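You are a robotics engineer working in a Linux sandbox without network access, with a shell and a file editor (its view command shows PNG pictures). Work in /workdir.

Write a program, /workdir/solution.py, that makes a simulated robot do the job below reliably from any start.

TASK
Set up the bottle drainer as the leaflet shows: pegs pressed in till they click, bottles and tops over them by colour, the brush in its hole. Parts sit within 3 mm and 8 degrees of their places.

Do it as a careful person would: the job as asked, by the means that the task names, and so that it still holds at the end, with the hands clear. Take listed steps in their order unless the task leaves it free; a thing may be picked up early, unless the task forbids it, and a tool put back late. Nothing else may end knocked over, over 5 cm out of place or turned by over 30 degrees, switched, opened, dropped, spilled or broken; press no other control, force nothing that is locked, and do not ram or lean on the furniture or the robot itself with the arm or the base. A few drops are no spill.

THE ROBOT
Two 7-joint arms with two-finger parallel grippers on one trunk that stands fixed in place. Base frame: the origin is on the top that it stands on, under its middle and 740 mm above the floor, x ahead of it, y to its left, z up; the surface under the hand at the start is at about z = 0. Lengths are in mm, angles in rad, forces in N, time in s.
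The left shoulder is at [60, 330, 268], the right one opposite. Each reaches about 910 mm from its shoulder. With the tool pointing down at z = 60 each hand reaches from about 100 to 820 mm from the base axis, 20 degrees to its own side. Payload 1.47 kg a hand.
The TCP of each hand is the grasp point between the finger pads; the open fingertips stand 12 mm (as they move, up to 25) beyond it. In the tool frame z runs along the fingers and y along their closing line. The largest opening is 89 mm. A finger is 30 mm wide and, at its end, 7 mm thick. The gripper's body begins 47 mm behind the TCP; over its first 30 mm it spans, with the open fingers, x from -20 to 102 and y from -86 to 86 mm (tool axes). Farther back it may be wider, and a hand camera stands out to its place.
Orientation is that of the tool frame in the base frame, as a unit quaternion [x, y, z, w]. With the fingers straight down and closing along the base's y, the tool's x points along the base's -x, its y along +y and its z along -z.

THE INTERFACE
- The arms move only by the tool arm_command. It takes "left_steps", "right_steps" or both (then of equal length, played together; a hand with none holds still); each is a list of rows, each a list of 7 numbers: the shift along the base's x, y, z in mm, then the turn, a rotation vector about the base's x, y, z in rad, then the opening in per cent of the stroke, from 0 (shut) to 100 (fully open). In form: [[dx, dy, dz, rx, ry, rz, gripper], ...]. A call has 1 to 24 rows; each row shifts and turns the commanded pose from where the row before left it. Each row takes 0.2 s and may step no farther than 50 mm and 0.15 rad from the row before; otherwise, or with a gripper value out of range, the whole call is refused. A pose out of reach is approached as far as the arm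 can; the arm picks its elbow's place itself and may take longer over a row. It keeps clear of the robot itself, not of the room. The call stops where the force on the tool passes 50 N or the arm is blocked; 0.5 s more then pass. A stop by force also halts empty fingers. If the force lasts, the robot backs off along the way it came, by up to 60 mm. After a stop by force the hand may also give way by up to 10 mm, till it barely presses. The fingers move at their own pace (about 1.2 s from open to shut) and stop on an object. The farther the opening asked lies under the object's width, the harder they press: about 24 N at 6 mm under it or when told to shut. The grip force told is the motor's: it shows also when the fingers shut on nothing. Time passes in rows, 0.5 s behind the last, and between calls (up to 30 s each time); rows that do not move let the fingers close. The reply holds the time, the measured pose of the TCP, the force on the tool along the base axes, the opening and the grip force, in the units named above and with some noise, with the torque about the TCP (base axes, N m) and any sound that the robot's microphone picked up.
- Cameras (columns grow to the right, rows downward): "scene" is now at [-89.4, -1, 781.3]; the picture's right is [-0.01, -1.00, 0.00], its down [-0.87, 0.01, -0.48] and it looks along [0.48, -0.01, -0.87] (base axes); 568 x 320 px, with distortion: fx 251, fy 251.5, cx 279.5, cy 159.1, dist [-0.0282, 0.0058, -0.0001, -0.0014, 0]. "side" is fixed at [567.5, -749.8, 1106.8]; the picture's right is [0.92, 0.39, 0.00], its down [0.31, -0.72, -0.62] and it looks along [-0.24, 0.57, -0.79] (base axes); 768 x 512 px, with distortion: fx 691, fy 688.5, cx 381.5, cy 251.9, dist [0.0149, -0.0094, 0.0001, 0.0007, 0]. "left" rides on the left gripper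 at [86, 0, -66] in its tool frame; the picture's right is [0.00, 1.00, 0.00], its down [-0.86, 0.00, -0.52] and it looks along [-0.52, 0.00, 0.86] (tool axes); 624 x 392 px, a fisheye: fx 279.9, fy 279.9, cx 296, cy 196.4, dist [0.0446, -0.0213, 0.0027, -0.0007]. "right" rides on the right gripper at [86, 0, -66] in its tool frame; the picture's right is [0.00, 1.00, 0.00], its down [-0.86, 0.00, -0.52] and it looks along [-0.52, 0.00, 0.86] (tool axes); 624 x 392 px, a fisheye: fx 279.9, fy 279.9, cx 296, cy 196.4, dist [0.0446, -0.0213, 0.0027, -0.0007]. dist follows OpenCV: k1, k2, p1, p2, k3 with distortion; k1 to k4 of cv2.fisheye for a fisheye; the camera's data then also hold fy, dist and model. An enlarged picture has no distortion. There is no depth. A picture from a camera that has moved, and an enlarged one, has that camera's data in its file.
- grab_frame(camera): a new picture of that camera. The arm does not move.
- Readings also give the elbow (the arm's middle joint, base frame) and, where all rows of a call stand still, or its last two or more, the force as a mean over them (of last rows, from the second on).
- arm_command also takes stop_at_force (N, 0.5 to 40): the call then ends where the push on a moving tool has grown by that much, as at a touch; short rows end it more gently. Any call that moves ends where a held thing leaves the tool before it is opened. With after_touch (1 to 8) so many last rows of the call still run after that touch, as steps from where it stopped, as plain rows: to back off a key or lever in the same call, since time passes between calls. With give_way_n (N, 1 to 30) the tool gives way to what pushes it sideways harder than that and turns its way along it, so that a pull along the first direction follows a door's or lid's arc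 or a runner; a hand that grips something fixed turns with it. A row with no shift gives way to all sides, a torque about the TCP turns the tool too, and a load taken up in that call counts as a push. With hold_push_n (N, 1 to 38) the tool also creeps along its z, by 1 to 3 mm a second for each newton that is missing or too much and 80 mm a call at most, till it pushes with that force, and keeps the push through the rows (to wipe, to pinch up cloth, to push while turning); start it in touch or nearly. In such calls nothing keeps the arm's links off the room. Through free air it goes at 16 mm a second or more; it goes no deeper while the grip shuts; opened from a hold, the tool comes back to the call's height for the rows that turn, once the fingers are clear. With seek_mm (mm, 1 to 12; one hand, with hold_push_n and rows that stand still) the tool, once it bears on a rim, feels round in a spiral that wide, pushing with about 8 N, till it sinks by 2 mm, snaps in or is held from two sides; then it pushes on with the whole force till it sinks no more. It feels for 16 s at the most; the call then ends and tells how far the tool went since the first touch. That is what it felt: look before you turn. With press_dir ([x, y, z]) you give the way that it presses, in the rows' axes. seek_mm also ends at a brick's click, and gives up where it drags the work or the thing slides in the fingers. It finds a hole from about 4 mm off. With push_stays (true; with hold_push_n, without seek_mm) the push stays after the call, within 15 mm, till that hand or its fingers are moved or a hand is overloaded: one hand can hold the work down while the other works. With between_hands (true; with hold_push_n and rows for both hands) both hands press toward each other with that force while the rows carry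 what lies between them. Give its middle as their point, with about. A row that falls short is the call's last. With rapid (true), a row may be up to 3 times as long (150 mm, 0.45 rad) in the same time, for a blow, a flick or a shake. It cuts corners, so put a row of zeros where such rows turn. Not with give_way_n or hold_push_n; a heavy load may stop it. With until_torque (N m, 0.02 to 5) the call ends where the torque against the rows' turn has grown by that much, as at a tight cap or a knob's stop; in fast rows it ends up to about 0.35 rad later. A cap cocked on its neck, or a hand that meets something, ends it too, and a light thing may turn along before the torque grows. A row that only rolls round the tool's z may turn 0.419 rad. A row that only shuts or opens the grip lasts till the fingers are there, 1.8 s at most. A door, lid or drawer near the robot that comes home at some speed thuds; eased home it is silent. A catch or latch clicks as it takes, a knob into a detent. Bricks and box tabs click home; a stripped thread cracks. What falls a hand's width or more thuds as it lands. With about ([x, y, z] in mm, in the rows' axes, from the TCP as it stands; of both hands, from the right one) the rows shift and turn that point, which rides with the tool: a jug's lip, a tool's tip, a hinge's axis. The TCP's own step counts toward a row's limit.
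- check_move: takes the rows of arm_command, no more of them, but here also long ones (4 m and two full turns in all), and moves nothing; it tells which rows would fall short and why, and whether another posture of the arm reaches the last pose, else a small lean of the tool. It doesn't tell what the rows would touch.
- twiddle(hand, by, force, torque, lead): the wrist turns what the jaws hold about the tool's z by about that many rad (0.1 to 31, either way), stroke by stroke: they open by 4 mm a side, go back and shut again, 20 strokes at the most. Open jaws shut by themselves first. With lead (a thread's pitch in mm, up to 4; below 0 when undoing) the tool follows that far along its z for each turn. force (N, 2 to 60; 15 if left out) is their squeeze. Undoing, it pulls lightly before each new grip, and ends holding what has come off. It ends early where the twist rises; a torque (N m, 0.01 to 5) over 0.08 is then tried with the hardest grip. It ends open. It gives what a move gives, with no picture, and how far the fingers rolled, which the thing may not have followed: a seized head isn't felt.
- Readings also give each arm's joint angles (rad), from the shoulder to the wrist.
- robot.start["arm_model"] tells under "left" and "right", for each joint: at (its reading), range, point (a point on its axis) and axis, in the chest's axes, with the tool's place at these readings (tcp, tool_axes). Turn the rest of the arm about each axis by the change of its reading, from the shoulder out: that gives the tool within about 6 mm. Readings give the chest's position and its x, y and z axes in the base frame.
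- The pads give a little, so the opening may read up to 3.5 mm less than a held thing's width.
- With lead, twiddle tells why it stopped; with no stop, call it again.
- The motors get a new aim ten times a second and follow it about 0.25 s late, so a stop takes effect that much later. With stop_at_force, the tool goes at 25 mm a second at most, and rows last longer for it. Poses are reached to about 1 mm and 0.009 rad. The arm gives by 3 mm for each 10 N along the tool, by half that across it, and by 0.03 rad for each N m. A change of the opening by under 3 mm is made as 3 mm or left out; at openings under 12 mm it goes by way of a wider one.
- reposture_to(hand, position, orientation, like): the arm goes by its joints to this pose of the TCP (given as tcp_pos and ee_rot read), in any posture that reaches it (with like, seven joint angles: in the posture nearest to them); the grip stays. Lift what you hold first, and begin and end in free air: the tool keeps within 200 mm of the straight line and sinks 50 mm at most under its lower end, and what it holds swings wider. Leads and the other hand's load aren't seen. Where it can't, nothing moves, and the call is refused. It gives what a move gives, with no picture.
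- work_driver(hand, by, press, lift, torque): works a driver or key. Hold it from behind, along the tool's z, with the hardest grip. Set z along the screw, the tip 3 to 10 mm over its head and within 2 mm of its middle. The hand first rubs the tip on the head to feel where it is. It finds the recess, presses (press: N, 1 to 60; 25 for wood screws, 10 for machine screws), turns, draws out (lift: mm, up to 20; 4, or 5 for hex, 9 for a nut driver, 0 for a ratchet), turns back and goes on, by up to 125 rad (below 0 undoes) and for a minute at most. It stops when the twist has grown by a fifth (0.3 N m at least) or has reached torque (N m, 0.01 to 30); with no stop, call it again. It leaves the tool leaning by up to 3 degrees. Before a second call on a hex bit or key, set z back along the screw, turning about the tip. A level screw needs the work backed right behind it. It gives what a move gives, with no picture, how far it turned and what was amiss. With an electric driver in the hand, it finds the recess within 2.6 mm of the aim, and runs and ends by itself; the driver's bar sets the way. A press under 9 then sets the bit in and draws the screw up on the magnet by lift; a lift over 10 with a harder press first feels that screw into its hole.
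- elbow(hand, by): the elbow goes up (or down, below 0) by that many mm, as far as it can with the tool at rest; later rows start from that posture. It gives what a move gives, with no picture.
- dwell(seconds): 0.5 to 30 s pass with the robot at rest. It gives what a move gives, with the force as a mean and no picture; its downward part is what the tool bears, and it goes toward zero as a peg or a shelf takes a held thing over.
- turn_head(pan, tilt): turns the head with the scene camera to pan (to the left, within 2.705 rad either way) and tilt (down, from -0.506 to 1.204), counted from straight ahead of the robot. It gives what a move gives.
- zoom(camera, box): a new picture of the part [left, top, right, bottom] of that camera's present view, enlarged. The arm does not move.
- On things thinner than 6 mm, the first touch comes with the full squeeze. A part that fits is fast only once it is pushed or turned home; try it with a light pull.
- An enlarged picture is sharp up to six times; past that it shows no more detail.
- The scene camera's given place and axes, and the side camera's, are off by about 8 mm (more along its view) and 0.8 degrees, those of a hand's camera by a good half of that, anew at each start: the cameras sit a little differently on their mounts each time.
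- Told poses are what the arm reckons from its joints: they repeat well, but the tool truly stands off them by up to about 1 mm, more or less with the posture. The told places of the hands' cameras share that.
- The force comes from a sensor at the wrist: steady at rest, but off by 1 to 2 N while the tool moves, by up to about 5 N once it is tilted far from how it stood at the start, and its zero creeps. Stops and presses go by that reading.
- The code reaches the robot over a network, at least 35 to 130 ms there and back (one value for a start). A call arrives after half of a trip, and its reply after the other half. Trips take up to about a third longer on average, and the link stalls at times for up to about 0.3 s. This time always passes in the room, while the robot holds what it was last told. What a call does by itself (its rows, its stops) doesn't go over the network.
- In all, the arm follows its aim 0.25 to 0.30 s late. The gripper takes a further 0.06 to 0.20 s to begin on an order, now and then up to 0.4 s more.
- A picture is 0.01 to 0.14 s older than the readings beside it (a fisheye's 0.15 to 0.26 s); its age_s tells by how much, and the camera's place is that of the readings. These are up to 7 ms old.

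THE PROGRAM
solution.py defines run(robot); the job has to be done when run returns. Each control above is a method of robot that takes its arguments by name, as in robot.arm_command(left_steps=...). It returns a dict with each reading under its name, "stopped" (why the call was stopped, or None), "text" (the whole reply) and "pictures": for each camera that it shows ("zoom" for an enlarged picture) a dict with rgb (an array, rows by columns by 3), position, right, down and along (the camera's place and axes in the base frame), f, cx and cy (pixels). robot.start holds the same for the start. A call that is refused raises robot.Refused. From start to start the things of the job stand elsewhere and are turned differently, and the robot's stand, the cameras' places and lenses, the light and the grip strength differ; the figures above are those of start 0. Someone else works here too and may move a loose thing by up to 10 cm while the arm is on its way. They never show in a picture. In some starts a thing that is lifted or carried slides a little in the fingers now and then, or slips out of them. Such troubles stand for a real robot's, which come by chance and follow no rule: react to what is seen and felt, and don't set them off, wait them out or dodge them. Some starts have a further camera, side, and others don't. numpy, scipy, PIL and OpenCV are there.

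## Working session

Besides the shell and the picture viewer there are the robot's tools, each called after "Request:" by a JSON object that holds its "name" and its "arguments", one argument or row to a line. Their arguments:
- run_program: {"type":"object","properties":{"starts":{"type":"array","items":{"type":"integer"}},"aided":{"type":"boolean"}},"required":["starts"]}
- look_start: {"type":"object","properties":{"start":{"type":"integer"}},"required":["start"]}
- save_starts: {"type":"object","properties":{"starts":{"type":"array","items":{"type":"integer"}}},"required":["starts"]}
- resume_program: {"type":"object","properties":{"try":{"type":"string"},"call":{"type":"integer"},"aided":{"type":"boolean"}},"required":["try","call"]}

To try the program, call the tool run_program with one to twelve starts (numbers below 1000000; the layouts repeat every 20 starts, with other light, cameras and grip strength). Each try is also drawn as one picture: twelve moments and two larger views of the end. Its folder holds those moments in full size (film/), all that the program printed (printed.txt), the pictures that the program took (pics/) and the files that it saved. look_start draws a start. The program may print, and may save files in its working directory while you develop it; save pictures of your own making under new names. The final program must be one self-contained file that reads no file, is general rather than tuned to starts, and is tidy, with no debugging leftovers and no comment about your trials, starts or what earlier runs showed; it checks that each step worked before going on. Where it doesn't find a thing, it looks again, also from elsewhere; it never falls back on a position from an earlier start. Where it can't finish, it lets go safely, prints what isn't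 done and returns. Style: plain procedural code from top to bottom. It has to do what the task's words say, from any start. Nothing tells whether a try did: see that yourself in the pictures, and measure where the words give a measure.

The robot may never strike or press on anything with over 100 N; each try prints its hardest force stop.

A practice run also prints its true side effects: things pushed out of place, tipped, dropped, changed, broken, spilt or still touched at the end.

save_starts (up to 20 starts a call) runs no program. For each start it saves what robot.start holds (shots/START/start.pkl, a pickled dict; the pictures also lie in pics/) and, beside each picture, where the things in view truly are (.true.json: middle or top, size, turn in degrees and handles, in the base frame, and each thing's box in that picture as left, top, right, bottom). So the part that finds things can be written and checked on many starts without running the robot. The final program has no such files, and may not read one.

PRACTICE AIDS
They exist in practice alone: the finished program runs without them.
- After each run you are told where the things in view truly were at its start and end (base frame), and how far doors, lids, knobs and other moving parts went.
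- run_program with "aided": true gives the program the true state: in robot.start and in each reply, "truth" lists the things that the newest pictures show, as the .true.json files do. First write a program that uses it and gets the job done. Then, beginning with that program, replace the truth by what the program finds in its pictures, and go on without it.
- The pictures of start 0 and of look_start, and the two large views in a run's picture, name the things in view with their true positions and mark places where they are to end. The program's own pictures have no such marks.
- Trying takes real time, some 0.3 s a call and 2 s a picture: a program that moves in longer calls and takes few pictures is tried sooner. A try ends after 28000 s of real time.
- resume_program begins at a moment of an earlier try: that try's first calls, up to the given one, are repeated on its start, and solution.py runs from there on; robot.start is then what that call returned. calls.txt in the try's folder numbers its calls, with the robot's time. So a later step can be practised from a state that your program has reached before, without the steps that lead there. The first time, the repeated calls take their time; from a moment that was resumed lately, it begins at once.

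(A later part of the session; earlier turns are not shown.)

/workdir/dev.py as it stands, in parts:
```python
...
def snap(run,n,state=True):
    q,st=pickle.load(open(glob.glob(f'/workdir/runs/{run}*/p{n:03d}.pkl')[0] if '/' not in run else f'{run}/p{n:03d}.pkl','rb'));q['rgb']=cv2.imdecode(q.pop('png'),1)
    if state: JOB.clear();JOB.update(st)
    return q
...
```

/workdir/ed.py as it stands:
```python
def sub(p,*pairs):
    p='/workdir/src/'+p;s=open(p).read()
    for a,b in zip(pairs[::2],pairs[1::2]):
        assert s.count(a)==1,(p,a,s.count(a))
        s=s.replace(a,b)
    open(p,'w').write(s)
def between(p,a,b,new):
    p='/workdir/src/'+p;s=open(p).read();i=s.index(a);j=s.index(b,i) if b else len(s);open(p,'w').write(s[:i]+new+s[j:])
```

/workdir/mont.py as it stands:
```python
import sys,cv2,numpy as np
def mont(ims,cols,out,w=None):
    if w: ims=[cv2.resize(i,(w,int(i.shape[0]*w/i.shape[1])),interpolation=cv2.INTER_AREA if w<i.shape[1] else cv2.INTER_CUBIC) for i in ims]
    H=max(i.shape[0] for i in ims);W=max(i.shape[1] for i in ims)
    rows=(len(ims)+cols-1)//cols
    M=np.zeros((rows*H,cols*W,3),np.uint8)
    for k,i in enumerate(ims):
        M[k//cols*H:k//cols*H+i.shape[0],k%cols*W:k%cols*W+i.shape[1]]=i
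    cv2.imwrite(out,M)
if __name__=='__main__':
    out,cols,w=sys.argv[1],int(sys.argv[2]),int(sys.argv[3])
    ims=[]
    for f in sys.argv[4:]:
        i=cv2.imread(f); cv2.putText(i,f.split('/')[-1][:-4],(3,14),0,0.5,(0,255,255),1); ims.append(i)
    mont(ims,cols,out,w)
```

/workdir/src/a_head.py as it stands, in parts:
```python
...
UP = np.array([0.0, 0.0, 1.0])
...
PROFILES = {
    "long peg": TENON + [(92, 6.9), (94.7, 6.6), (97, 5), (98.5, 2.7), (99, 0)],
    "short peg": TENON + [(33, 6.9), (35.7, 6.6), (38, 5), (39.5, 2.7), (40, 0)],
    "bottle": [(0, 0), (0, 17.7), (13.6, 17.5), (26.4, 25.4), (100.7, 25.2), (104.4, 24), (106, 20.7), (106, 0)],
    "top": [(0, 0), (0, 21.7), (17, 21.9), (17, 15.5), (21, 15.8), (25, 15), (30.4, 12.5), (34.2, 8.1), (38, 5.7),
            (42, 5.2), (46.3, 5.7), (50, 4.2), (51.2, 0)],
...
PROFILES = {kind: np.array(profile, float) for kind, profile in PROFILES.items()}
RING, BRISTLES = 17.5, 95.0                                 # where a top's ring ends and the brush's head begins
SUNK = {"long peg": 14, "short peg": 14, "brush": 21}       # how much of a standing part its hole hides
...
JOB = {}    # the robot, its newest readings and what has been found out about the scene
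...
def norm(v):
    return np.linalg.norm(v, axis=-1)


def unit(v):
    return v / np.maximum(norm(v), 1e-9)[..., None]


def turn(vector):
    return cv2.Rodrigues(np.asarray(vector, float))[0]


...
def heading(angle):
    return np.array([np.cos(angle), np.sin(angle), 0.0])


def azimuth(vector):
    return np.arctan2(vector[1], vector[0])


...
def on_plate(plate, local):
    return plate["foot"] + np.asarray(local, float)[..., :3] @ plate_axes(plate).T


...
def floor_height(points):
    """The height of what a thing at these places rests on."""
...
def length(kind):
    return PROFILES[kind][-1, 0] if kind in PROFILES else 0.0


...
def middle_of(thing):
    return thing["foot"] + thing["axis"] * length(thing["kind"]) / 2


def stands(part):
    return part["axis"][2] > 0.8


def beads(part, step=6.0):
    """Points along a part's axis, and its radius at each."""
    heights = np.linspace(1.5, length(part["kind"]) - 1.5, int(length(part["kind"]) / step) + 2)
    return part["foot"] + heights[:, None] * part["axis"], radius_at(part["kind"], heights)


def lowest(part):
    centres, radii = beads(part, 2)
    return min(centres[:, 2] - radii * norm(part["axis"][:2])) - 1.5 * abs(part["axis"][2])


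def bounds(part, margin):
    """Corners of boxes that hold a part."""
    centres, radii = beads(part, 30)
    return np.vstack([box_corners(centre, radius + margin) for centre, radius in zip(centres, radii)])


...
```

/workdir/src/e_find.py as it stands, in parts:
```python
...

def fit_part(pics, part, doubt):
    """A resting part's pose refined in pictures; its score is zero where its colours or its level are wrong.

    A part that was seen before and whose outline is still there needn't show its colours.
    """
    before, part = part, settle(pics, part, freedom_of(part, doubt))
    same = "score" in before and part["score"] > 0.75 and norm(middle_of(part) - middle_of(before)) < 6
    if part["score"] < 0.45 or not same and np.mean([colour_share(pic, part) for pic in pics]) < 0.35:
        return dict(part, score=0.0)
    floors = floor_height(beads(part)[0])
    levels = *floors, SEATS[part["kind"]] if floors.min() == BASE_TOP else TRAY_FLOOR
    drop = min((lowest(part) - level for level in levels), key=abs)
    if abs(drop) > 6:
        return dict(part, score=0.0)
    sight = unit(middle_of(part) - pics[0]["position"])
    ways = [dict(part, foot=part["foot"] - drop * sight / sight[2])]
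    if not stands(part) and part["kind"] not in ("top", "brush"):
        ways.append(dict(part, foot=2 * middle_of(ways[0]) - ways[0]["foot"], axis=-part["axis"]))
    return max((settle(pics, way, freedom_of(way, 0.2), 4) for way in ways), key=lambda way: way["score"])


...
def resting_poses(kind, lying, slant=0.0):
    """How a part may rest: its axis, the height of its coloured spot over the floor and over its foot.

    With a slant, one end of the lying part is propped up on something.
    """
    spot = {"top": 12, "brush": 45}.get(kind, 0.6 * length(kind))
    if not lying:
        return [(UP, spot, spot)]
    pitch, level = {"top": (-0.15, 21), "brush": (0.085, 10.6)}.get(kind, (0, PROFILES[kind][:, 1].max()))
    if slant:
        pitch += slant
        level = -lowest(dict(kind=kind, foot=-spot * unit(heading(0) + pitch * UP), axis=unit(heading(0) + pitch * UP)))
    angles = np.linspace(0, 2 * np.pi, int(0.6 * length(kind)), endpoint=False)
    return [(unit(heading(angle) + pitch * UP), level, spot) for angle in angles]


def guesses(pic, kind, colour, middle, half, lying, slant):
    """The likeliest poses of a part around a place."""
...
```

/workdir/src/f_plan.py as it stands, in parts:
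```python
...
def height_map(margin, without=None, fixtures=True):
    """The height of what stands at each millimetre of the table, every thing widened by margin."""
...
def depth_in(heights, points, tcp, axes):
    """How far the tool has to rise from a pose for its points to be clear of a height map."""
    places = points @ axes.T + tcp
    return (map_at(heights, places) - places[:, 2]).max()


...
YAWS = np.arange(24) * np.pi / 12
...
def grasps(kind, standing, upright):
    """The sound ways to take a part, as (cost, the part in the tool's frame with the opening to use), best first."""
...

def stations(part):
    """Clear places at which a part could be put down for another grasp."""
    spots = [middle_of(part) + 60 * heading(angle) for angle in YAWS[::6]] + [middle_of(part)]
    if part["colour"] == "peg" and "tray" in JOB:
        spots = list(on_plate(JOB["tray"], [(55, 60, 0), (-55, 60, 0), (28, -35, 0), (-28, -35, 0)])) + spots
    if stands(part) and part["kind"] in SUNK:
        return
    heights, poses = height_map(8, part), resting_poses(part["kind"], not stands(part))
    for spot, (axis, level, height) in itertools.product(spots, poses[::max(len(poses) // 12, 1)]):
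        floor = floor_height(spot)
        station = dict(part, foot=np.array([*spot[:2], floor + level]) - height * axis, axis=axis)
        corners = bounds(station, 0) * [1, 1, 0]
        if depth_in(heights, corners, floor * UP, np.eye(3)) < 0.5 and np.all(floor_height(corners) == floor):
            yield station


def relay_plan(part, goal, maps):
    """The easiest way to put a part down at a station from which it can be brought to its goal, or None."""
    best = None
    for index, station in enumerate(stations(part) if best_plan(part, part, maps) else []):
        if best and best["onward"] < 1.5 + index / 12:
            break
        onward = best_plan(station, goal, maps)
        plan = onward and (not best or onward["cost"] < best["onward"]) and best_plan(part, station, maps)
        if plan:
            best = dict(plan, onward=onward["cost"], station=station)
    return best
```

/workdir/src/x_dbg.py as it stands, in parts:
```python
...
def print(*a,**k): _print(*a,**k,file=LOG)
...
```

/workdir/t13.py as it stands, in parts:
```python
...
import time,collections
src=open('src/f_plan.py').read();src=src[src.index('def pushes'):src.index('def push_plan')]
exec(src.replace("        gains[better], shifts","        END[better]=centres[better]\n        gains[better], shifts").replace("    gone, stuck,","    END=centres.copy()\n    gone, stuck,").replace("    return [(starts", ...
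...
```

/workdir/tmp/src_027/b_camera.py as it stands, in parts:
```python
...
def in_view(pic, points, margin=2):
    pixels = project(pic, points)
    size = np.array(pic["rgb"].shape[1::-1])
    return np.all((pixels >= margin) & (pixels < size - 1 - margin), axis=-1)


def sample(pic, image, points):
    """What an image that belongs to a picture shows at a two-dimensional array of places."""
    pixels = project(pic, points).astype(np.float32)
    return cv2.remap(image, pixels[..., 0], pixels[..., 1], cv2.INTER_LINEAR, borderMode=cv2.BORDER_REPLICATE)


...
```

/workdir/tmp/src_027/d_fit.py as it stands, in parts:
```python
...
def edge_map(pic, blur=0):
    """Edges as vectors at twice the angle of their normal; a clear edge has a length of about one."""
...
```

```bash
cd /workdir && cat src/i_job.py src/x_dbg.py src/x_drop.py; cat lg.sh build.sh
```

```text
# ---------------------------------------------------------------- the leaflet's steps

def name_of(slot):
    kind, colour, hole, _ = SLOTS[slot]
    return f"{kind} in hole {hole + 1}" if colour == "peg" else f"{colour} {kind}"


def check_base(hand):
    """A picture that shows the base where it was; or None, if it has been moved and found again."""
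    known = JOB["base"]
    pic = photo(hand, on_plate(known, CORNERS["base"]))
    if follow_plate(pic, "base", 0.45):
        shift = norm(on_plate(JOB["base"], CORNERS["base"]) - on_plate(known, CORNERS["base"])).max()
        if JOB["base"]["score"] > 0.65:
            return pic if shift < 8 else None
        JOB["base"] = known
        if shift < 3:
            return pic
    for yaw in bearing(hand, JOB["base"]["foot"]) + np.array([0, 1.5, -1.5]):
        if look_from(hand, JOB["base"]["foot"] + 340 * UP + 60 * heading(yaw), yaw) and follow_plate(
                photo(hand, box_corners(JOB["base"]["foot"], [230, 230, 0])), "base", 0.55):
            return None
    raise Trouble("the base is not to be seen")


def press_home(slot):
    """Press with shut fingertips on a peg that stands in its hole; tell whether it is home."""
    foot, maps = seated(slot)["foot"], height_maps()
    dome = foot + (length(SLOTS[slot][0]) - 7) * UP
    for tilts in ((0,), (0.22, -0.22), (0.35, -0.35)):
        ways = [tool_axes(yaw, tilt) for yaw in YAWS for tilt in tilts]
        plan = touch_plan([(dome - (7 + fingertip(0)) * axes[:, 2], axes) for axes in ways], maps)
        if plan:
            break
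    else:
        raise Trouble("no hand gets at the peg from above")
    hand, tcp, axes, _, _ = plan
    come_over(*plan)
    if not check_base(hand):
        return False
    tcp = tcp + seated(slot)["foot"] - foot
    set_opening(hand, 0)
    if not descend(hand, tcp + 14 * UP, axes):
        raise Trouble("the fingertips met something over the peg")
    short, push = feel_down(hand, tcp, axes, lambda short: 40), load(hand)[2]
    ease(hand)
    rise(hand)
    if short < -3 and push < 5:
        JOB["started"] = False
        JOB["hints"].insert(0, tcp)
        raise Trouble("the peg does not stand in its hole")
    return JOB["clicked"] or short < 1.2


def in_place(part, slot):
    off = middle_of(part) - middle_of(seated(slot))
    return norm(off[:2]) < 2.2 and abs(off[2]) < 4 and part["axis"][2] > np.cos(0.1)


def misplaced(slots):
    """Those of some slots whose parts are not seen at their places; a part seen beside its place is loose again."""
    places = [seated(slot)["foot"] for slot in slots] + [JOB["base"]["foot"]]
    pics = two_views(np.mean(places, axis=0), lambda hand: azimuth(JOB["base"]["axis"]) - np.pi / 2,
                     np.vstack([on_plate(JOB["base"], CORNERS["base"])] + [bounds(seated(slot), 5) for slot in slots]))
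    if not pics or not follow_plate(pics[0], "base", 0.5):
        JOB["hints"].append(JOB["base"]["foot"])
        return list(slots)
    JOB["base"], wrong = settle(pics, JOB["base"], PLATE_FREEDOM), []
    for slot in slots:
        seen = settle(pics, seated(slot), np.diag([5, 5, 2, 0.03, 0.03, 0]))
        if seen["score"] < 0.5:
            JOB["hints"].append(seated(slot)["foot"])
        elif in_place(seen, slot):
            continue
        else:
            JOB["loose"].append(seen)
        wrong.append(slot)
    return wrong


def install(hand, slot):
    """Bring the held part to its place on the base; tell whether it is done with."""
    kind, press = SLOTS[slot][0], SLOTS[slot][1] == "peg"
    misses = [np.zeros(3)] * 2 + [1.4 * heading(angle) for angle in np.array([0, 3, 1, 4, 2, 5]) * np.pi / 3]
    for miss in misses:
        carry_over(hand, seated(slot))
        pic = check_base(hand)
        if not pic:
            continue
        follow_held(hand)
        goal = seated(slot)
        hole = hole_centre(pic, goal["foot"]) if kind in SUNK else None
        if hole is not None and norm((hole - goal["foot"])[:2]) < 2:
            goal["foot"][:2] = hole[:2]
        short = lower(hand, dict(goal, foot=goal["foot"] + miss), press)
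        if press and (JOB["clicked"] or short < 9.7):
            JOB["started"] = True
            release(hand)
            withdraw(hand)
            return JOB["clicked"]
        if not press and short < 12:
            JOB["hints"].insert(0, goal["foot"])
            if kind in SUNK:
                release(hand)
            else:
                true_up(hand, goal)
            withdraw(hand)
            JOB["hints"].pop(0)
            return not misplaced([slot])
        if short > SUNK.get(kind, 0) + 3:
            JOB["barred"].append((hand, tool_pose(hand)[0] - short * UP, tool_pose(hand)[1], 30))
        rise(hand)
    raise Trouble(f"the {kind} does not go into its place")


def candidates(slot):
    """The loose parts that fit a slot, after a search if there is cause for one."""
    sort = SLOTS[slot][:2]
    if JOB["hints"] or not loose_parts(sort):
        search()
    if JOB["refuted"] and not loose_parts(sort):
        JOB.update(hints=JOB["refuted"], refuted=[])
        search()
    return loose_parts(sort)


def advance(slot, parts):
    """Make one attempt at a slot with one of some parts, or a step toward it; tell whether the slot is now filled."""
    for part in parts:
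        if in_place(part, slot):
            forget(part)
            JOB["started"] = part["colour"] == "peg"
            return not JOB["started"]
    if JOB["fumbles"] > 1 and any(push_out(part) for part in parts):
        return False
    for planner in (best_plan, relay_plan):
        plans = [(part, planner(part, seated(slot), height_maps(part))) for part in parts]
        plans = [(plan["cost"] + 5 * (not stands(part)), part, plan) for part, plan in plans if plan]
        if plans:
            _, part, plan = min(plans, key=lambda option: option[0])
            if not take(part, plan):
                return False
            if "station" not in plan:
                return install(plan["hand"], slot)
            put_down(plan["hand"], plan["station"])
            return False
    if any(push_out(part) for part in parts):
        return False
    for part in parts:
        forget(part)
        JOB.update(barred=[], hints=JOB["hints"] + [middle_of(part)], refuted=JOB["refuted"] + [middle_of(part)])
    raise Trouble(f"there is no way to take the {SLOTS[slot][0]}")


def put_back(hand):
    """Put a held part back where it was taken, else at another clear place, else right under the hand."""
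    held = ARMS[hand]["held"]
    JOB["barred"].append((hand, *held["pick"], 6))
    for goal in [held["home"], *itertools.islice(stations(held["home"]), 0, 40, 5)]:
        if ARMS[hand]["held"]:
            attempt(put_down, hand, goal)
    if ARMS[hand]["held"]:
        move(hand, tool_pose(hand)[0] * [1, 1, 0], step=5, stop_at_force=3)
        JOB["hints"].insert(0, middle_of(release(hand)))
        withdraw(hand)


def attempt(action, *arguments):
    """Do something that may fail without harm to what follows."""
    try:
        action(*arguments)
    except Trouble as trouble:
        print("While clearing up:", trouble)


def recover():
    """After trouble: get the hands up and empty."""
    for hand, arm in ARMS.items():
        if not arm["parked"]:
            attempt(rise, hand)
        if arm["held"]:
            attempt(put_back, hand)


def fill(slot):
    """Do one step of the leaflet; tell whether it worked."""
    JOB.update(barred=[], started=False, fumbles=0)
    for _ in range(20):
        try:
            if not (JOB["started"] or candidates(slot)):
                print(f"{name_of(slot)}: the part is nowhere to be seen")
                break
            if press_home(slot) if JOB["started"] else advance(slot, loose_parts(SLOTS[slot][:2])):
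                JOB["filled"].append(slot)
                return True
        except Trouble as trouble:
            print(f"{name_of(slot)}: {trouble}")
            recover()
    return False


def set_up():
    """Do the leaflet's steps in their order, and those again whose parts a last look finds out of place."""
    for _ in range(3):
        if not all(fill(slot) for slot in range(len(SLOTS)) if slot not in JOB["filled"]):
            return
        wrong = misplaced([slot for slot in JOB["filled"] if SLOTS[slot][1] != "peg"])
        JOB["filled"] = [slot for slot in JOB["filled"] if slot not in wrong]
        if not wrong:
            return


def run(robot):
    wake(robot)
    try:
        survey()
        set_up()
    except Trouble as trouble:
        print("Stopped:", trouble)
    recover()
    for hand in HANDS:
        attempt(park, hand)
    undone = [name_of(slot) for slot in range(len(SLOTS)) if slot not in JOB["filled"]]
    print("Not done: " + ", ".join(undone) if undone else "The drainer is set up.")


import pickle,time,re
np.set_printoptions(precision=1,suppress=True,linewidth=200)
DBG={'n':0,'calls':0}
_print=print;LOG=open('log.txt','w',buffering=1)
def print(*a,**k): _print(*a,**k,file=LOG)
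def now_(): return '%5.0f #%d'%(JOB['reading']['time'],DBG['calls'])
def brief(t):
    if isinstance(t,dict) and 'kind' in t: return '%s %s m%s a%s s%.2f'%(t.get('colour','')[:2],t['kind'],middle_of(t).round(1),(t['axis']*100).round(),t.get('score',0))
    if isinstance(t,np.ndarray) and t.shape==(3,3): return 'yaw%.0f/t%.0f'%(np.degrees(azimuth(np.cross(UP,t[:,1]))),np.degrees(np.arctan2(t[2,0],-t[2,2])))
    if isinstance(t,dict): return '{}'
    if isinstance(t,(list,tuple)): return '('+','.join(brief(x) for x in t)+')'
    if isinstance(t,float): return '%.1f'%t
    return str(t)
def trace(name,args=True,res=True):
    f=globals()[name]
    def g(*a,**k):
        try: r=f(*a,**k)
        except Trouble as e: print(now_(),name,brief(a) if args else '','RAISED',e);raise
        print(now_(),name,brief(a) if args else '','->',brief(r) if res else '');return r
    globals()[name]=g
_order=order;SEEN=set()
STD=re.compile(r'^(time|(left|right)_(tcp_pos|ee_rot|force|mean force|moment|width|grip_force|joint angles|elbow)|chest|head pan|(left|right) joints allow|every row|truth|heard|stops so far)')
def order(tool,**k):
    DBG['calls']+=1
    try: r=_order(tool,**k)
    except Trouble as e: print(now_(),'REFUSED',str(e)[:300]);raise
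    if tool=='check_move':
        if 'short' in r['text']: print(now_(),'verdict',r['text'][:300].replace('\n',' | '))
    else:
        for l in r['text'].split('\n'):
            key=re.sub(r'[-0-9.]+','',l)[:60]
            if not STD.match(l) and (key not in SEEN or tool in('arm_command','reposture_to') and 'picture' not in l and 'png' not in l): SEEN.add(key);print(now_(),'  TEXT',tool,l[:300])
    return r
_photo=photo
def photo(*a,**k):
    p=_photo(*a,**k);DBG['n']+=1
    st={k:JOB[k] for k in('base','tray','leaflet','loose','filled','wood') if k in JOB}
    q={k:v for k,v in p.items() if k!='rgb'};q['png']=cv2.imencode('.png',p['rgb'])[1]
    pickle.dump((q,st),open('p%03d.pkl'%DBG['n'],'wb'));print(now_(),'photo',DBG['n'],a[0]);return p
_take=take_reply
def take_reply(h,r):
    if r.get('heard') or r.get('stopped'): print(now_(),'  !',r.get('heard'),str(r['stopped'])[:90],np.array(r[h+'_tcp_pos']),np.array(r[h+'_force']))
    return _take(h,r)
_lsq=least_squares
def least_squares(*a,**k):
    s=_lsq(*a,**k);print('calib n',len(s.fun)//2,'std %.2f'%s.fun.std(),s.x[:3],s.x[3:6]*1000);return s
_look=look_at
def look_at(*a):
    _look(*a);print(now_(),'look_at',brief(a[:2]),'missing',[' '.join(s) for s in SORTS if missing(s)],'doubt',[brief(p) for p in JOB['loose'] if p.get('doubtful')])
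_fc=forearm_clear
def forearm_clear(h,d):
    r=_fc(h,d)
    if not r: print(now_(),'FOREARM',h,'drop %.0f'%d,forward(h,joints(h))[2][3:5].ravel(),brief(tool_pose(h)))
    return r
_tr=travel
def travel(*a):
    try: _tr(*a)
    except Trouble as e: print(now_(),'travel RAISED',e);raise
for n_ in('reposture','find_plate','find_leaflet'): trace(n_)
for n_ in('take','grip','lower','release','press_home','misplaced','install','fill','descend','close_look','push_out','push_plan'): trace(n_)
def truth_near(p):
    T=[t for t in JOB['reading'].get('truth',[]) if 'centre' in t and p['kind'].split()[-1] in t['name']]
    if not T: return ''
    t=min(T,key=lambda t:norm(middle_of(p)-t['centre']));return 'TRUE d%s tilt%s z%s'%(np.array(t['centre'])-middle_of(p),t.get('tilt'),t.get('foot_top_z'))
_fh=follow_held
def follow_held(h):
    a=ARMS[h]['held'];_fh(h);b=ARMS[h]['held'];command(h,rest_rows(h,2))
    print(now_(),'held',a['kind'],'foot',a['foot'],'->',b['foot'],'dax',(b['axis']-a['axis'])*100,'s%.2f'%b.get('score',0),'same' if a is b else '',truth_near(carried(b,*tool_pose(h))))
_fd=feel_down
def feel_down(h,tcp,axes,limit):
    global command
    c=command;L=[]
    def cc(*a,**k):
        r=c(*a,**k);L.append('%.1f:%.0f,%.0f,%.0f'%(tool_pose(h)[0][2]-tcp[2],*force(h)));return r
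    command=cc
    try: return _fd(h,tcp,axes,limit)
    finally: command=c;print(now_(),'feel',*L,'dxy',(tool_pose(h)[0]-tcp)[:2],'CLICK' if JOB['clicked'] else '')
_fp=follow_plate
def follow_plate(pic,kind,*a):
    r=_fp(pic,kind,*a);print('      ',brief(JOB[kind]));return r
_bp=take
def take(part,plan):
    print(now_(),'PLAN',brief(part),plan['hand'],'cost %.1f w%.0f'%(plan['cost'],plan['held']['open']),'pick',brief(plan['pick'][:2]),'place',brief(plan['place'][:2]),'station '+brief(plan['station']) if 'station' in plan else '');return _bp(part,plan)
_settle=settle
def settle(pics,t,f,*a):
    r=_settle(pics,t,f,*a)
    if len(f)==6 and f[3,3]==0.03: print('     check',brief(r),'off',middle_of(r)-middle_of(t),truth_near(r))
    if len(f)==6 and f[3,3]==0.01: print('     trueup',brief(r),'off',middle_of(r)-middle_of(t),truth_near(r))
    return r


# practice only: let parts fall in mid-carry
DROP={}
_fill=fill
def fill(slot):
    if 'rng' not in DROP:
        r=DROP['rng']=np.random.default_rng(int(abs(JOB['base']['foot'][:2]).sum()*1000))
        DROP['slots']={int(r.integers(3)),3+int(r.integers(3)),6+int(r.integers(3)),9+int(r.integers(3))}|({12} if r.random()<0.6 else set())
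        print('DROPS',DROP['slots'])
    DROP['now']=slot in DROP['slots'];DROP['slots'].discard(slot)
    ok=_fill(slot)
    if not ok: print('FAILED slot',slot)
    return ok
def set_up():
    for slot in range(13): fill(slot)
_cmd=command
def command(hand,rows,**o):
    held=ARMS[hand]['held']
    if held and DROP.get('now') and len(rows)>12 and norm(np.sum(rows,0)[:2])>80:
        DROP['now']=False
        k=int(DROP['rng'].integers(3,len(rows)-2));rows=np.array(rows[:k+3],float);rows[k:,6]=100*(held['span']+6)/STROKE
        print(now_(),'DROP',held['kind'],k,len(rows))
        _cmd(hand,rows.tolist(),**o);_cmd(hand,[[0]*7])
        return False
    return _cmd(hand,rows,**o)
_search=search
def search(*a,**k):
    _search(*a,**k)
    for p in JOB['loose']:
        if not stands(p) and (p['kind']!='short peg' or JOB['filled']): print(now_(),'lying',brief(p),truth_near(p))
#!/bin/bash
# lg.sh RUN : terse summary of each start's log
for d in /workdir/runs/$1*; do echo "== $(basename $d) $(tail -1 $d/log.txt | cut -c1-150)"; grep -E "^[a-zA-Z]" $d/log.txt | grep -vE "^calib|^The drainer|^Not done" | cut -c1-150 | uniq -c | head -${2:-8}; grep -E " ! " $d/log.txt | grep -vE "snap None|changed by as much" | cut -c1-170 | head -${2:-8}; done
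#!/bin/bash
cd /workdir; cat src/[a-w]_*.py "$@" > solution.py; python3 -m py_compile solution.py
```

```bash
cd /workdir && for d in runs/031_*; do echo "$d forearm $(grep -c FOREARM $d/log.txt) noroom $(grep -c 'forearm has no room' $d/log.txt) calls $(grep -oE '#[0-9]+' $d/log.txt | tail -1)"; done; grep -h FOREARM runs/031_start{71,80,89,90}/log.txt | cut -c1-170 | head -40; cat dev.py
```

```text
runs/031_start71 forearm 1 noroom 0 calls #1511
runs/031_start76 forearm 44 noroom 0 calls #6299
runs/031_start77 forearm 1 noroom 0 calls #2092
runs/031_start80 forearm 4 noroom 0 calls #1105
runs/031_start82 forearm 0 noroom 0 calls #1236
runs/031_start86 forearm 2 noroom 0 calls #2775
runs/031_start89 forearm 0 noroom 0 calls #1133
runs/031_start90 forearm 1 noroom 0 calls #1517
  826 #533 FOREARM left drop 124 [ 26.9 624.6 293.9 280.1 402.  392.4] ([391.3 376.9 160.7],yaw-30/t41)
 1283 #798 FOREARM left drop 0 [228.6  85.7 243.5 203.2 220.9 566.6] ([177.7 292.3 320. ],yaw68/t0)
 1284 #799 FOREARM left drop 0 [228.3  85.5 243.5 202.9 220.6 566.7] ([177.7 292.3 320.1],yaw68/t0)
 1289 #801 FOREARM left drop 0 [259.9 115.4 215.9 276.4 130.6 566.4] ([240.1 198.5 320.1],yaw-1/t-0)
 1290 #802 FOREARM left drop 0 [259.9 115.4 215.9 276.4 130.6 566.4] ([240.1 198.5 320.1],yaw-1/t-0)
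 1116 #677 FOREARM left drop 120 [-129.7  558.6  283.8  214.3  498.6  320.1] ([227.2 256.3 231.2],yaw-105/t67)
import json,glob,pickle,sys
exec(''.join(open(f).read() for f in sorted(glob.glob('/workdir/src/[a-w]_*.py'))))
from mont import mont
np.set_printoptions(precision=2,suppress=True,linewidth=200)
def load(f):
    f=f[:-4] if f.endswith('.png') else f
    c={k:(np.array(v,float) if isinstance(v,list) else v) for k,v in json.load(open(f+'.json')).items()}
    c['rgb']=cv2.imread(f+'.png')[...,::-1].copy();c['axes']=np.c_[c['right'],c['down'],c['along']];return c
def truth(s):
    T={}
    for f in glob.glob(f'/workdir/shots/{s%20}/pics/*.true.json'):
        for t in json.load(open(f))['things']: T[(t['name'],tuple(t.get('centre',[0])))]=t
    return list(T.values())
def things(name,T): return [t for t in T if t['name']==name]
def plane_view(pic,o,u,v,ur,vr,step,grid=10):
    U,V=np.meshgrid(np.arange(ur[0],ur[1],step),np.arange(vr[1],vr[0],-step))
    im=sample(pic,pic['rgb'],o+U[...,None]*u+V[...,None]*v)[...,::-1].copy();ov=im.copy()
    for a in range(int(np.ceil(ur[0]/grid))*grid,int(ur[1]),grid):
        x=int(round((a-ur[0])/step));cv2.line(ov,(x,0),(x,9999),(255,255,0),1)
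        if a%(2*grid)==0:cv2.putText(im,str(a),(x,10),0,.35,(0,0,255));cv2.putText(ov,str(a),(x,10),0,.35,(0,0,255))
    for a in range(int(np.ceil(vr[0]/grid))*grid,int(vr[1]),grid):
        y=int(round((vr[1]-a)/step));cv2.line(ov,(0,y),(9999,y),(255,255,0),1);cv2.putText(im,str(a),(0,y),0,.35,(0,0,255));cv2.putText(ov,str(a),(0,y),0,.35,(0,0,255))
    return cv2.addWeighted(im,.75,ov,.25,0)
KIND={'long peg':'long peg','short peg':'short peg','teat brush':'brush'}
def kind_of(n): return KIND.get(n) or ('bottle' if 'baby' in n else 'top' if 'bottle top' in n else None)
def true_part(t,h=0):
    k=kind_of(t['name']);a=UP if t['tilt']<45 else heading(h);c=np.array(t['centre'],float)
    if t['tilt']<45:c[2]=t['foot_top_z'][0]+length(k)/2
    return dict(kind=k,colour=t['name'].split()[0] if k in('bottle','top') else None,foot=c-a*length(k)/2,axis=a)
def draw(pic,things_,scale=1,crop=None):
    im=cv2.resize(pic['rgb'][...,::-1],None,fx=scale,fy=scale,interpolation=cv2.INTER_CUBIC);al=[]
    for t in things_:
        px=(project(pic,visible_outline(pic,t)[0])+.5)*scale-.5;al.append(px)
        for u in px:cv2.circle(im,tuple((u*16).astype(int).tolist()),20,(255,255,0),-1,cv2.LINE_AA,4)
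    if crop:
        al=np.vstack(al);c=(al.min(0)+al.max(0))/2;r=int((al.max(0)-al.min(0)).max()/2+crop);im=cv2.getRectSubPix(im,(2*r,2*r),tuple(c.tolist()))
    return im
def data(pat='01[23]_*'):
    for f in sorted(glob.glob(f'/workdir/runs/{pat}/d.pkl')):yield f.split('/')[-2],pickle.load(open(f,'rb'))
def fresh(name=None,D=None):
    JOB.clear();JOB.update(loose=[],filled=[],wood={})
    if name:
        JOB['wood']={k:v[1:] for k,v in pickle.load(open(f'/workdir/runs/{name}/ref.pkl','rb')).items()}
        for v in D.values():
            if isinstance(v,dict) and 'tool' in v:v.update(width=89,held=None)
def true_plate(t,kind): return dict(kind=kind,foot=np.array([*t['centre'][:2],0.]),axis=heading(np.radians(t['yaw'])))
def yaw_of(p): return np.degrees(np.arctan2(p['axis'][1],p['axis'][0]))
def offline(s):
    class R0: start=pickle.load(open(f'/workdir/shots/{s%20}/start.pkl','rb'))
    wake(R0);T=truth(s);JOB['base']=true_plate(things('drainer base',T)[0],'base')
    L=things('drainer leaflet',T)
    if L:JOB['leaflet']=true_plate(L[0],'leaflet');JOB['leaflet']['foot'][0]-=96
    lp=things('long peg',T);tr=dict(kind='tray',foot=np.r_[np.mean([t['centre'][:2] for t in lp],0),0],axis=heading(np.radians(lp[0]['yaw'])));tr['foot']=on_plate(tr,[0,-10,0]);JOB['tray']=tr
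    return T
def tilt_of(R): return np.degrees(np.arctan2(R[2,0],-R[2,2]))

def snap(run,n,state=True):
    q,st=pickle.load(open(glob.glob(f'/workdir/runs/{run}*/p{n:03d}.pkl')[0] if '/' not in run else f'{run}/p{n:03d}.pkl','rb'));q['rgb']=cv2.imdecode(q.pop('png'),1)
    if state: JOB.clear();JOB.update(st)
    return q
def brief(t): return '%s %s m%s a%s s%.2f'%(t.get('colour','')[:2],t['kind'],middle_of(t).round(1),(t['axis']*100).round(),t.get('score',0))
```

```bash
cd /workdir && for s in 76 82 90 86 71 80 89 77; do echo == $s; grep -E "lying .. (top|brush)|lying ye|DROP (top|brush)" runs/031_start$s/log.txt | cut -c1-170 | awk '{k=$5 $6 $7; if(c[$5]++<4) print}' | head -12; done
```

```text
== 76
 1724 #984 DROP top 15 18
 2381 #1298 lying pi top m[189.6 -39.9  15.9] a[ 60. -65. -46.] s0.82 TRUE d[ 0.4  0.9 -0.9] tilt118 z[-23.0, 53.0]
 3181 #1689 lying pi top m[216.9 -96.4  16. ] a[ 87.  -5. -48.] s0.89 TRUE d[ 1.1  0.4 -1. ] tilt119 z[-22.0, 52.0]
 3906 #2038 lying pi top m[217.  -96.3  16. ] a[ 87.  -5. -48.] s0.89 TRUE d[ 1.   0.3 -1. ] tilt119 z[-22.0, 52.0]
 4650 #2392 lying pi top m[217.  -96.3  16. ] a[ 87.  -5. -48.] s0.89 TRUE d[ 1.   0.3 -1. ] tilt119 z[-22.0, 52.0]
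12487 #6159 DROP brush 4 7
12501 #6168 lying ye brush m[476.5 305.1  22.5] a[   5. -100.    4.] s0.97 TRUE d[-2.5  1.9 -4.5] tilt92 z[-3.0, 38.0]
12535 #6175 lying ye brush m[474.4 305.7  17.7] a[   3. -100.   -2.] s0.95 TRUE d[-0.4  1.3  0.3] tilt92 z[-3.0, 38.0]
12558 #6182 lying ye brush m[474.2 305.7  17.5] a[   3. -100.   -2.] s0.95 TRUE d[-0.2  1.3  0.5] tilt92 z[-3.0, 38.0]
12582 #6189 lying ye brush m[474.2 305.8  17.5] a[   3. -100.   -2.] s0.95 TRUE d[-0.2  1.2  0.5] tilt92 z[-3.0, 38.0]
== 82
 1227 #788 DROP top 9 12
 1242 #797 lying pi top m[403.4  -8.2  16. ] a[-40.  78. -48.] s0.96 TRUE d[-0.4 -0.8 -1. ] tilt119 z[-22.0, 52.0]
 1356 #854 lying pi top m[388.6 -80.5  16.1] a[-63. -60. -49.] s0.88 TRUE d[-0.6 -0.5 -1.1] tilt119 z[-22.0, 52.0]
 1440 #897 lying pi top m[386.6 -42.   16.1] a[  4. -88. -48.] s0.89 TRUE d[-0.6  0.  -1.1] tilt119 z[-22.0, 52.0]
 1747 #1097 DROP brush 12 15
 1762 #1106 lying ye brush m[309.8 219.2  20.2] a[-76. -64.  -2.] s0.93 TRUE d[ 1.2  0.8 -2.2] tilt93 z[-2.0, 39.0]
 1786 #1113 lying ye brush m[310.2 218.8  20.7] a[-77. -64.  -3.] s0.96 TRUE d[ 0.8  1.2 -2.7] tilt93 z[-2.0, 39.0]
 1813 #1120 lying ye brush m[310.2 218.9  20.6] a[-77. -64.  -3.] s0.96 TRUE d[ 0.8  1.1 -2.6] tilt93 z[-2.0, 39.0]
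 1840 #1127 lying ye brush m[310.3 218.8  21.6] a[-77. -64.  -2.] s0.96 TRUE d[ 0.7  1.2 -3.6] tilt93 z[-2.0, 39.0]
== 90
 1456 #931 DROP top 6 9
 1471 #940 lying pi top m[282.6 -83.5  19.3] a[-51. -73. -46.] s0.85 TRUE d[-0.6 -0.5 -0.3] tilt118 z[-19.0, 56.0]
 1565 #991 lying pi top m[307.5 -15.2  15.9] a[ 78.  40. -48.] s0.89 TRUE d[-0.5  0.2 -0.9] tilt119 z[-22.0, 52.0]
 1664 #1045 lying pi top m[269.9 -14.   16.2] a[ 87.   6. -49.] s0.93 TRUE d[-0.9 -0.  -1.2] tilt119 z[-22.0, 52.0]
 1760 #1094 lying pi top m[232.  -13.8  15.9] a[ 87.   6. -48.] s0.91 TRUE d[-1.  -0.2 -0.9] tilt119 z[-22.0, 52.0]
== 86
 1319 #829 DROP top 9 12
 1355 #846 lying bl top m[285.1 -59.8  44.8] a[-56. -69. -46.] s0.81 TRUE d[ 0.9 -0.2 -2.8] tilt118 z[4.0, 79.0]
 1559 #940 lying bl top m[285.2 -60.1  42.7] a[-55. -69. -46.] s0.78 TRUE d[ 0.8  0.1 -0.7] tilt118 z[4.0, 79.0]
 1839 #1079 lying bl top m[285.8 -61.6  46.3] a[-55. -71. -43.] s0.61 TRUE d[ 0.2  1.6 -4.3] tilt118 z[4.0, 79.0]
 1921 #1115 lying bl top m[284.4 -60.1  43.5] a[-58. -69. -43.] s0.87 TRUE d[ 1.6  0.1 -1.5] tilt118 z[4.0, 79.0]
 4329 #2284 DROP brush 15 18
 4342 #2292 lying ye brush m[403.7  36.3  18.6] a[ 99. -16.   4.] s0.97 TRUE d[-56.7   9.7  -3.6] tilt90 z[-5.0, 36.0]
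 4397 #2315 lying ye brush m[402.4  36.2  18.3] a[ 98. -17.   5.] s0.97 TRUE d[-55.4   9.8  -3.3] tilt90 z[-5.0, 36.0]
 4452 #2339 lying ye brush m[402.8  36.1  18.4] a[ 99. -17.   4.] s0.97 TRUE d[-55.8   9.9  -3.4] tilt90 z[-5.0, 36.0]
 4508 #2365 lying ye brush m[401.6  34.   17.8] a[ 99. -14.   5.] s0.97 TRUE d[-55.6   8.   -2.8] tilt90 z[-7.0, 36.0]
== 71
 1391 #902 DROP top 16 19
 1600 #1041 DROP brush 15 18
 1616 #1050 lying ye brush m[434.7 128.9  30.7] a[-35. -92. -18.] s0.94 TRUE d[ 5.3 -0.9 11.3] tilt90 z[21.0, 63.0]
 2022 #1347 lying ye brush m[415.4 207.3  14.7] a[-76.  65.   0.] s0.96 TRUE d[ 0.6 -0.3  0.3] tilt90 z[-7.0, 36.0]
 2099 #1382 lying ye brush m[415.7 207.6  15.4] a[-76.  65.   0.] s0.97 TRUE d[ 0.3 -0.6 -0.4] tilt90 z[-7.0, 36.0]
== 80
 1522 #939 DROP top 14 17
== 89
 1421 #918 DROP top 14 17
== 77
 3603 #1795 DROP top 20 23
 3915 #1986 DROP brush 15 18
 3930 #1995 lying ye brush m[468.9  90.7  14.5] a[   6. -100.   -0.] s0.97 TRUE d[-1.9  1.3  0.5] tilt90 z[-3.0, 33.0]
 4001 #2029 lying ye brush m[470.8  94.2  15. ] a[   0. -100.   -2.] s0.95 TRUE d[-0.8  0.8 -0. ] tilt90 z[-4.0, 33.0]
```

```bash
cd /workdir && grep -nE "photo" runs/031_start86/log.txt | awk '$2>4330 && $2<4400' | head; grep -nE "photo" runs/031_start82/log.txt | awk '$2>1745 && $2<1790' | head -4;  grep -nE "photo" runs/031_start76/log.txt | awk '$2>12490 && $2<12540' | head -4; grep -nE "photo" runs/031_start82/log.txt | awk '$2>1227 && $2<1290' | head -6; sed -n '/ 1227 #788/,/ 1356 #854/p' runs/031_start82/log.txt | cut -c1-220 | grep -v photo | head -40
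```

```text
1125: 4338 #2289 photo 426 left
1126: 4342 #2292 photo 427 left
1131: 4364 #2297 photo 428 left
1132: 4368 #2300 photo 429 left
1138: 4392 #2312 photo 430 left
1139: 4397 #2315 photo 431 left
539: 1758 #1103 photo 139 left
540: 1762 #1106 photo 140 left
546: 1782 #1110 photo 141 left
547: 1786 #1113 photo 142 left
365: 1238 #794 photo 95 right
366: 1242 #797 photo 96 right
370: 1264 #802 photo 97 right
371: 1269 #805 photo 98 right
 1227 #788 DROP top 9 12
 1227 #789   ! thud None [ 409.3 -100.5  221.6] [ 0.4 -0.2  1.1]
 1232 #790 travel RAISED the top slipped out of the fingers
 1232 #790 install (right,9) RAISED the top slipped out of the fingers
pink top: the top slipped out of the fingers
 1242 #797 look_at ([ 409.3 -100.5    0. ],0) missing [] doubt []
 1242 #797 lying pi top m[403.4  -8.2  16. ] a[-40.  78. -48.] s0.96 TRUE d[-0.4 -0.8 -1. ] tilt119 z[-22.0, 52.0]
 1242 #797 PLAN pi top m[403.4  -8.2  16. ] a[-40.  78. -48.] s0.96 right cost 4.5 w53 pick ([412.6 -26.5  45.4],yaw117/t-0) place ([416.3 -58.8  39.5],yaw-144/t20) station pi top m[392.5 -76.1  19. ] a[-80. -58. -15.] s
 1269 #805 close_look (pi top m[403.4  -8.2  16. ] a[-40.  78. -48.] s0.96,right,[412.6 -26.5  45.4],yaw117/t-0,[412.6 -26.5 147.1],[ 0.7  0.1  0.   2.2 -0.   0.9 -1.3]) -> pi top m[403.5  -7.7  16.1] a[-39.  78. -49.] s
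 1280 #812 descend (right,[412.8 -26.   45.5],yaw117/t-0) -> True
 1282 #813 grip (right,pi top m[403.5  -7.7  16.1] a[-39.  78. -49.] s0.97,[412.8 -26.   45.5],yaw117/t-0, top m[20.6  0.  29.4] a[88.  0. 48.] s0.00) -> None
 1285 #815 take (pi top m[403.4  -8.2  16. ] a[-40.  78. -48.] s0.96,{}) -> True
 1294 #820 held top foot [-2.1  0.  16.9] -> [-2.6  0.  18.7] dax [ 0.  0. -0.] s0.90  TRUE d[-0.6 -0.   0.8] tilt99 z[117.0, 179.0]
 1305 #827 descend (right,[416.2 -58.9  45.3],yaw-144/t20,[-2.6  0.  18.7]) -> True
 1305 #828   TEXT arm_command stopped in row 5 (right hand): the force on the tool changed by as much as was asked; the commanded pose now lies on the row's line, as far along as the tool got
 1305 #828   ! None stopped in row 5 (right hand): the force on the tool changed by as much as was asked; the  [416.5 -58.3  41.5] [ 0.2 -0.7  1.5]
 1308 #829 lower (right,pi top m[392.5 -76.1  19. ] a[-80. -58. -15.] s0.96) -> 0.2
 1308 #830 release (right) -> pi top m[392.7 -75.5  19.2] a[-80. -58. -15.] s0.00
 1313 #833 PLAN pi top m[392.7 -75.5  19.2] a[-80. -58. -15.] s1.00 right cost 2.0 w53 pick ([390.3 -77.2  34.7],yaw36/t48) place ([304.4 156.2  54.1],yaw-165/t-50) 
 1327 #840 close_look (pi top m[392.7 -75.5  19.2] a[-80. -58. -15.] s1.00,right,[390.3 -77.2  34.7],yaw36/t48,[390.3 -77.2 150.9],[ 1.5 -0.2 -0.7  3.   0.4 -0.6 -0.3]) RAISED the top is not where it was
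 1327 #840 take (pi top m[392.7 -75.5  19.2] a[-80. -58. -15.] s1.00,{}) RAISED the top is not where it was
pink top: the top is not where it was
 1337 #847 look_at ([392.7 -75.5   0. ],0) missing ['top pink'] doubt []
```

```bash
cd /workdir && cat > tmp/t.py <<'E'
from dev import *
ims=[]
for run,n,k in (('031_start86',428,'brush'),('031_start86',429,'brush'),('031_start82',141,'brush'),('031_start82',97,'top'),('031_start82',98,'top')):
    p=snap('runs/'+run,n);im=p['rgb'][...,::-1]
    cv2.imwrite('tmp/a_%s_%d.png'%(run,n),im);print(im.shape)
E
./py tmp/t.py; grep -nE "photo" runs/031_start76/log.txt | awk '$1+0>0' | grep -E " 125[0-9][0-9] " | head -4; ./py mont.py tmp/m.png 3 520 tmp/a_031_start86_428.png tmp/a_031_start86_429.png tmp/a_031_start82_141.png tmp/a_031_start82_97.png tmp/a_031_start82_98.png
```

```text
(624, 624, 3)
(624, 624, 3)
(624, 624, 3)
(624, 624, 3)
(624, 624, 3)
```

View /workdir/tmp/m.png

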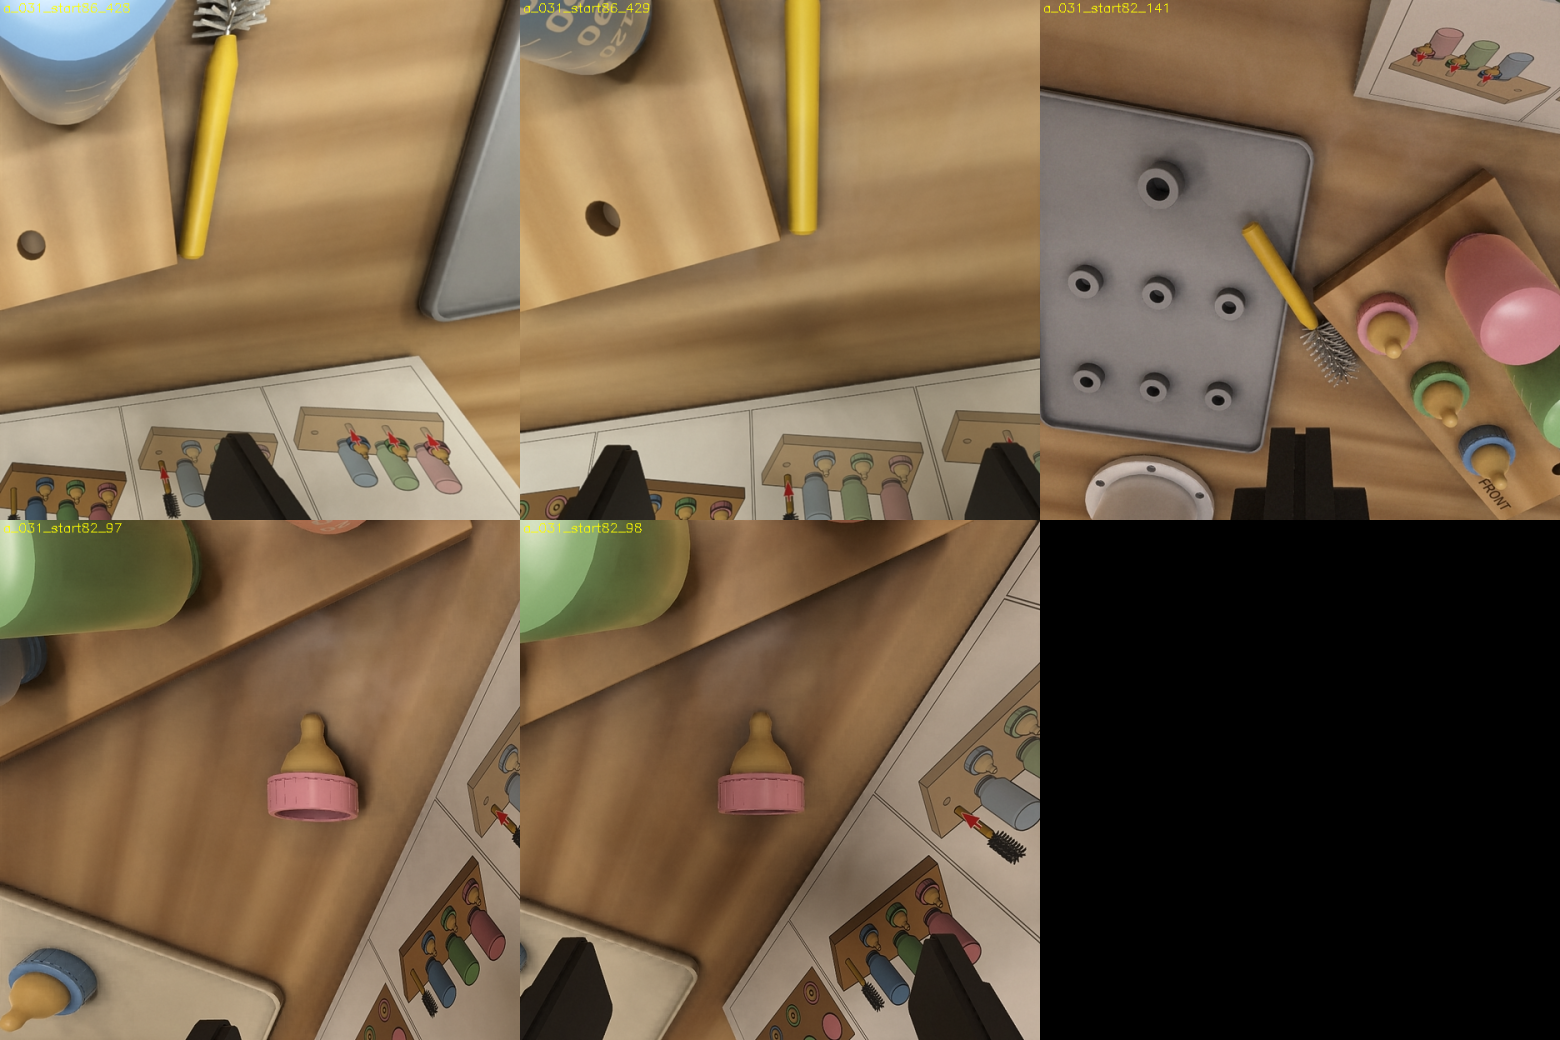

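```bash
cd /workdir && cp -r src tmp/src_031 && cat > tmp/e.py <<'E'
from ed import *
sub('src/e_find.py','''    pitch, level = {"top": (-0.15, 21), "brush": (0.085, 10.6)}.get(kind, (0, PROFILES[kind][:, 1].max()))
    if slant:
        pitch += slant
        level = -lowest(dict(kind=kind, foot=-spot * unit(heading(0) + pitch * UP), axis=unit(heading(0) + pitch * UP)))
    angles = np.linspace(0, 2 * np.pi, int(0.6 * length(kind)), endpoint=False)
    return [(unit(heading(angle) + pitch * UP), level, spot) for angle in angles]
''','''    angles = np.linspace(0, 2 * np.pi, int(0.6 * length(kind)), endpoint=False)
    axes = [unit(heading(angle) + (slant - 0.55 * (kind == "top")) * UP) for angle in angles]
    level = -lowest(dict(kind=kind, foot=-spot * axes[0], axis=axes[0]))
    return [(axis, level, spot) for axis in axes]
''','''def fit_part(pics, part, doubt):''','''def bristles_first(pics, brush):
    """A brush whose handle has been found, turned so that its head is at the end that shows more edges."""
    ways = [brush, dict(brush, foot=brush["foot"] + BRISTLES * brush["axis"], axis=-brush["axis"])]
    heads = [way["foot"] + np.arange(BRISTLES + 5, length("brush") - 5)[:, None] * way["axis"] for way in ways]
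    edges = sum((norm(sample(pic, edge_map(pic), np.array(heads))) * in_view(pic, heads)).mean(1) for pic in pics)
    return ways[int(edges[1] > 1.3 * edges[0])]


def fit_part(pics, part, doubt):''','''    floors = floor_height(beads(part)[0])
''','''    if part["kind"] == "brush" and not (stands(part) or same):
        part = bristles_first(pics, part)
    floors = floor_height(beads(part)[0])
''')
between('src/f_plan.py','def stations(part):','def relay_plan','''def stations(part):
    """Clear places, on the peg tray or near a part, at which it could be put down for another grasp."""
    if stands(part) and part["kind"] in SUNK:
        return
    tray, spots = JOB.get("tray"), [middle_of(part) + 60 * heading(angle) for angle in YAWS[::6]] + [middle_of(part)]
    if tray:
        free = list(on_plate(tray, [(55, 60, 0), (-55, 60, 0), (28, -35, 0), (-28, -35, 0), (0, -35, 0)]))
        spots = free + spots if part["kind"] in SUNK else spots + free
    heights, (axis, level, height) = height_map(8, part), resting_poses(part["kind"], not stands(part))[0]
    middle = level + (length(part["kind"]) / 2 - height) * axis[2]
    for spot, yaw in itertools.product(spots, YAWS[:1] if stands(part) else YAWS[::2]):
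        floor, along = floor_height(spot), turn([0, 0, yaw + azimuth((tray or part)["axis"])]) @ axis
        station = dict(part, foot=np.array([*spot[:2], floor + middle]) - length(part["kind"]) / 2 * along, axis=along)
        corners = bounds(station, 0) * [1, 1, 0]
        if depth_in(heights, corners, floor * UP, np.eye(3)) < 0.5 and np.all(floor_height(corners) == floor):
            yield station


''')
E
cat ed.py; ./py tmp/e.py; git -C /workdir status 2>/dev/null | head -1; cat > tmp/t.py <<'E'
from dev import *
for k in PROFILES: print(k,resting_poses(k,True)[0],[len(grasps(k,False,u)) for u in (True,False)])
E
./py tmp/t.py
```

```text
def sub(p,*pairs):
    p='/workdir/src/'+p;s=open(p).read()
    for a,b in zip(pairs[::2],pairs[1::2]):
        assert s.count(a)==1,(p,a,s.count(a))
        s=s.replace(a,b)
    open(p,'w').write(s)
def between(p,a,b,new):
    p='/workdir/src/'+p;s=open(p).read();i=s.index(a);j=s.index(b,i) if b else len(s);open(p,'w').write(s[:i]+new+s[j:])
long peg (array([1., 0., 0.]), np.float64(6.9), np.float64(59.4)) [126, 1122]
short peg (array([1., 0., 0.]), np.float64(6.9), np.float64(24.0)) [192, 1080]
bottle (array([1., 0., 0.]), np.float64(25.4), np.float64(63.599999999999994)) [84, 1095]
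top (array([ 0.99,  0.  , -0.15]), 21, 12) [96, 846]
brush (array([1.  , 0.  , 0.08]), 10.6, 45) [84, 1095]Traceback (most recent call last):
  File "/workdir/tmp/e.py", line 2, in <module>
    sub('src/e_find.py','''    pitch, level = {"top": (-0.15, 21), "brush": (0.085, 10.6)}.get(kind, (0, PROFILES[kind][:, 1].max()))
    ~~~^^^^^^^^^^^^^^^^^^^^^^^^^^^^^^^^^^^^^^^^^^^^^^^^^^^^^^^^^^^^^^^^^^^^^^^^^^^^^^^^^^^^^^^^^^^^^^^^^^^^^^^^^^^^^^^^^^^^^^^^^^^^^^
        if slant:
        ^^^^^^^^^
    ...<19 lines>...
        floors = floor_height(beads(part)[0])
        ^^^^^^^^^^^^^^^^^^^^^^^^^^^^^^^^^^^^^
    ''')
    ^^^^
  File "/workdir/ed.py", line 2, in sub
    p='/workdir/src/'+p;s=open(p).read()
                          ~~~~^^^
FileNotFoundError: [Errno 2] No such file or directory: '/workdir/src/src/e_find.py'
```

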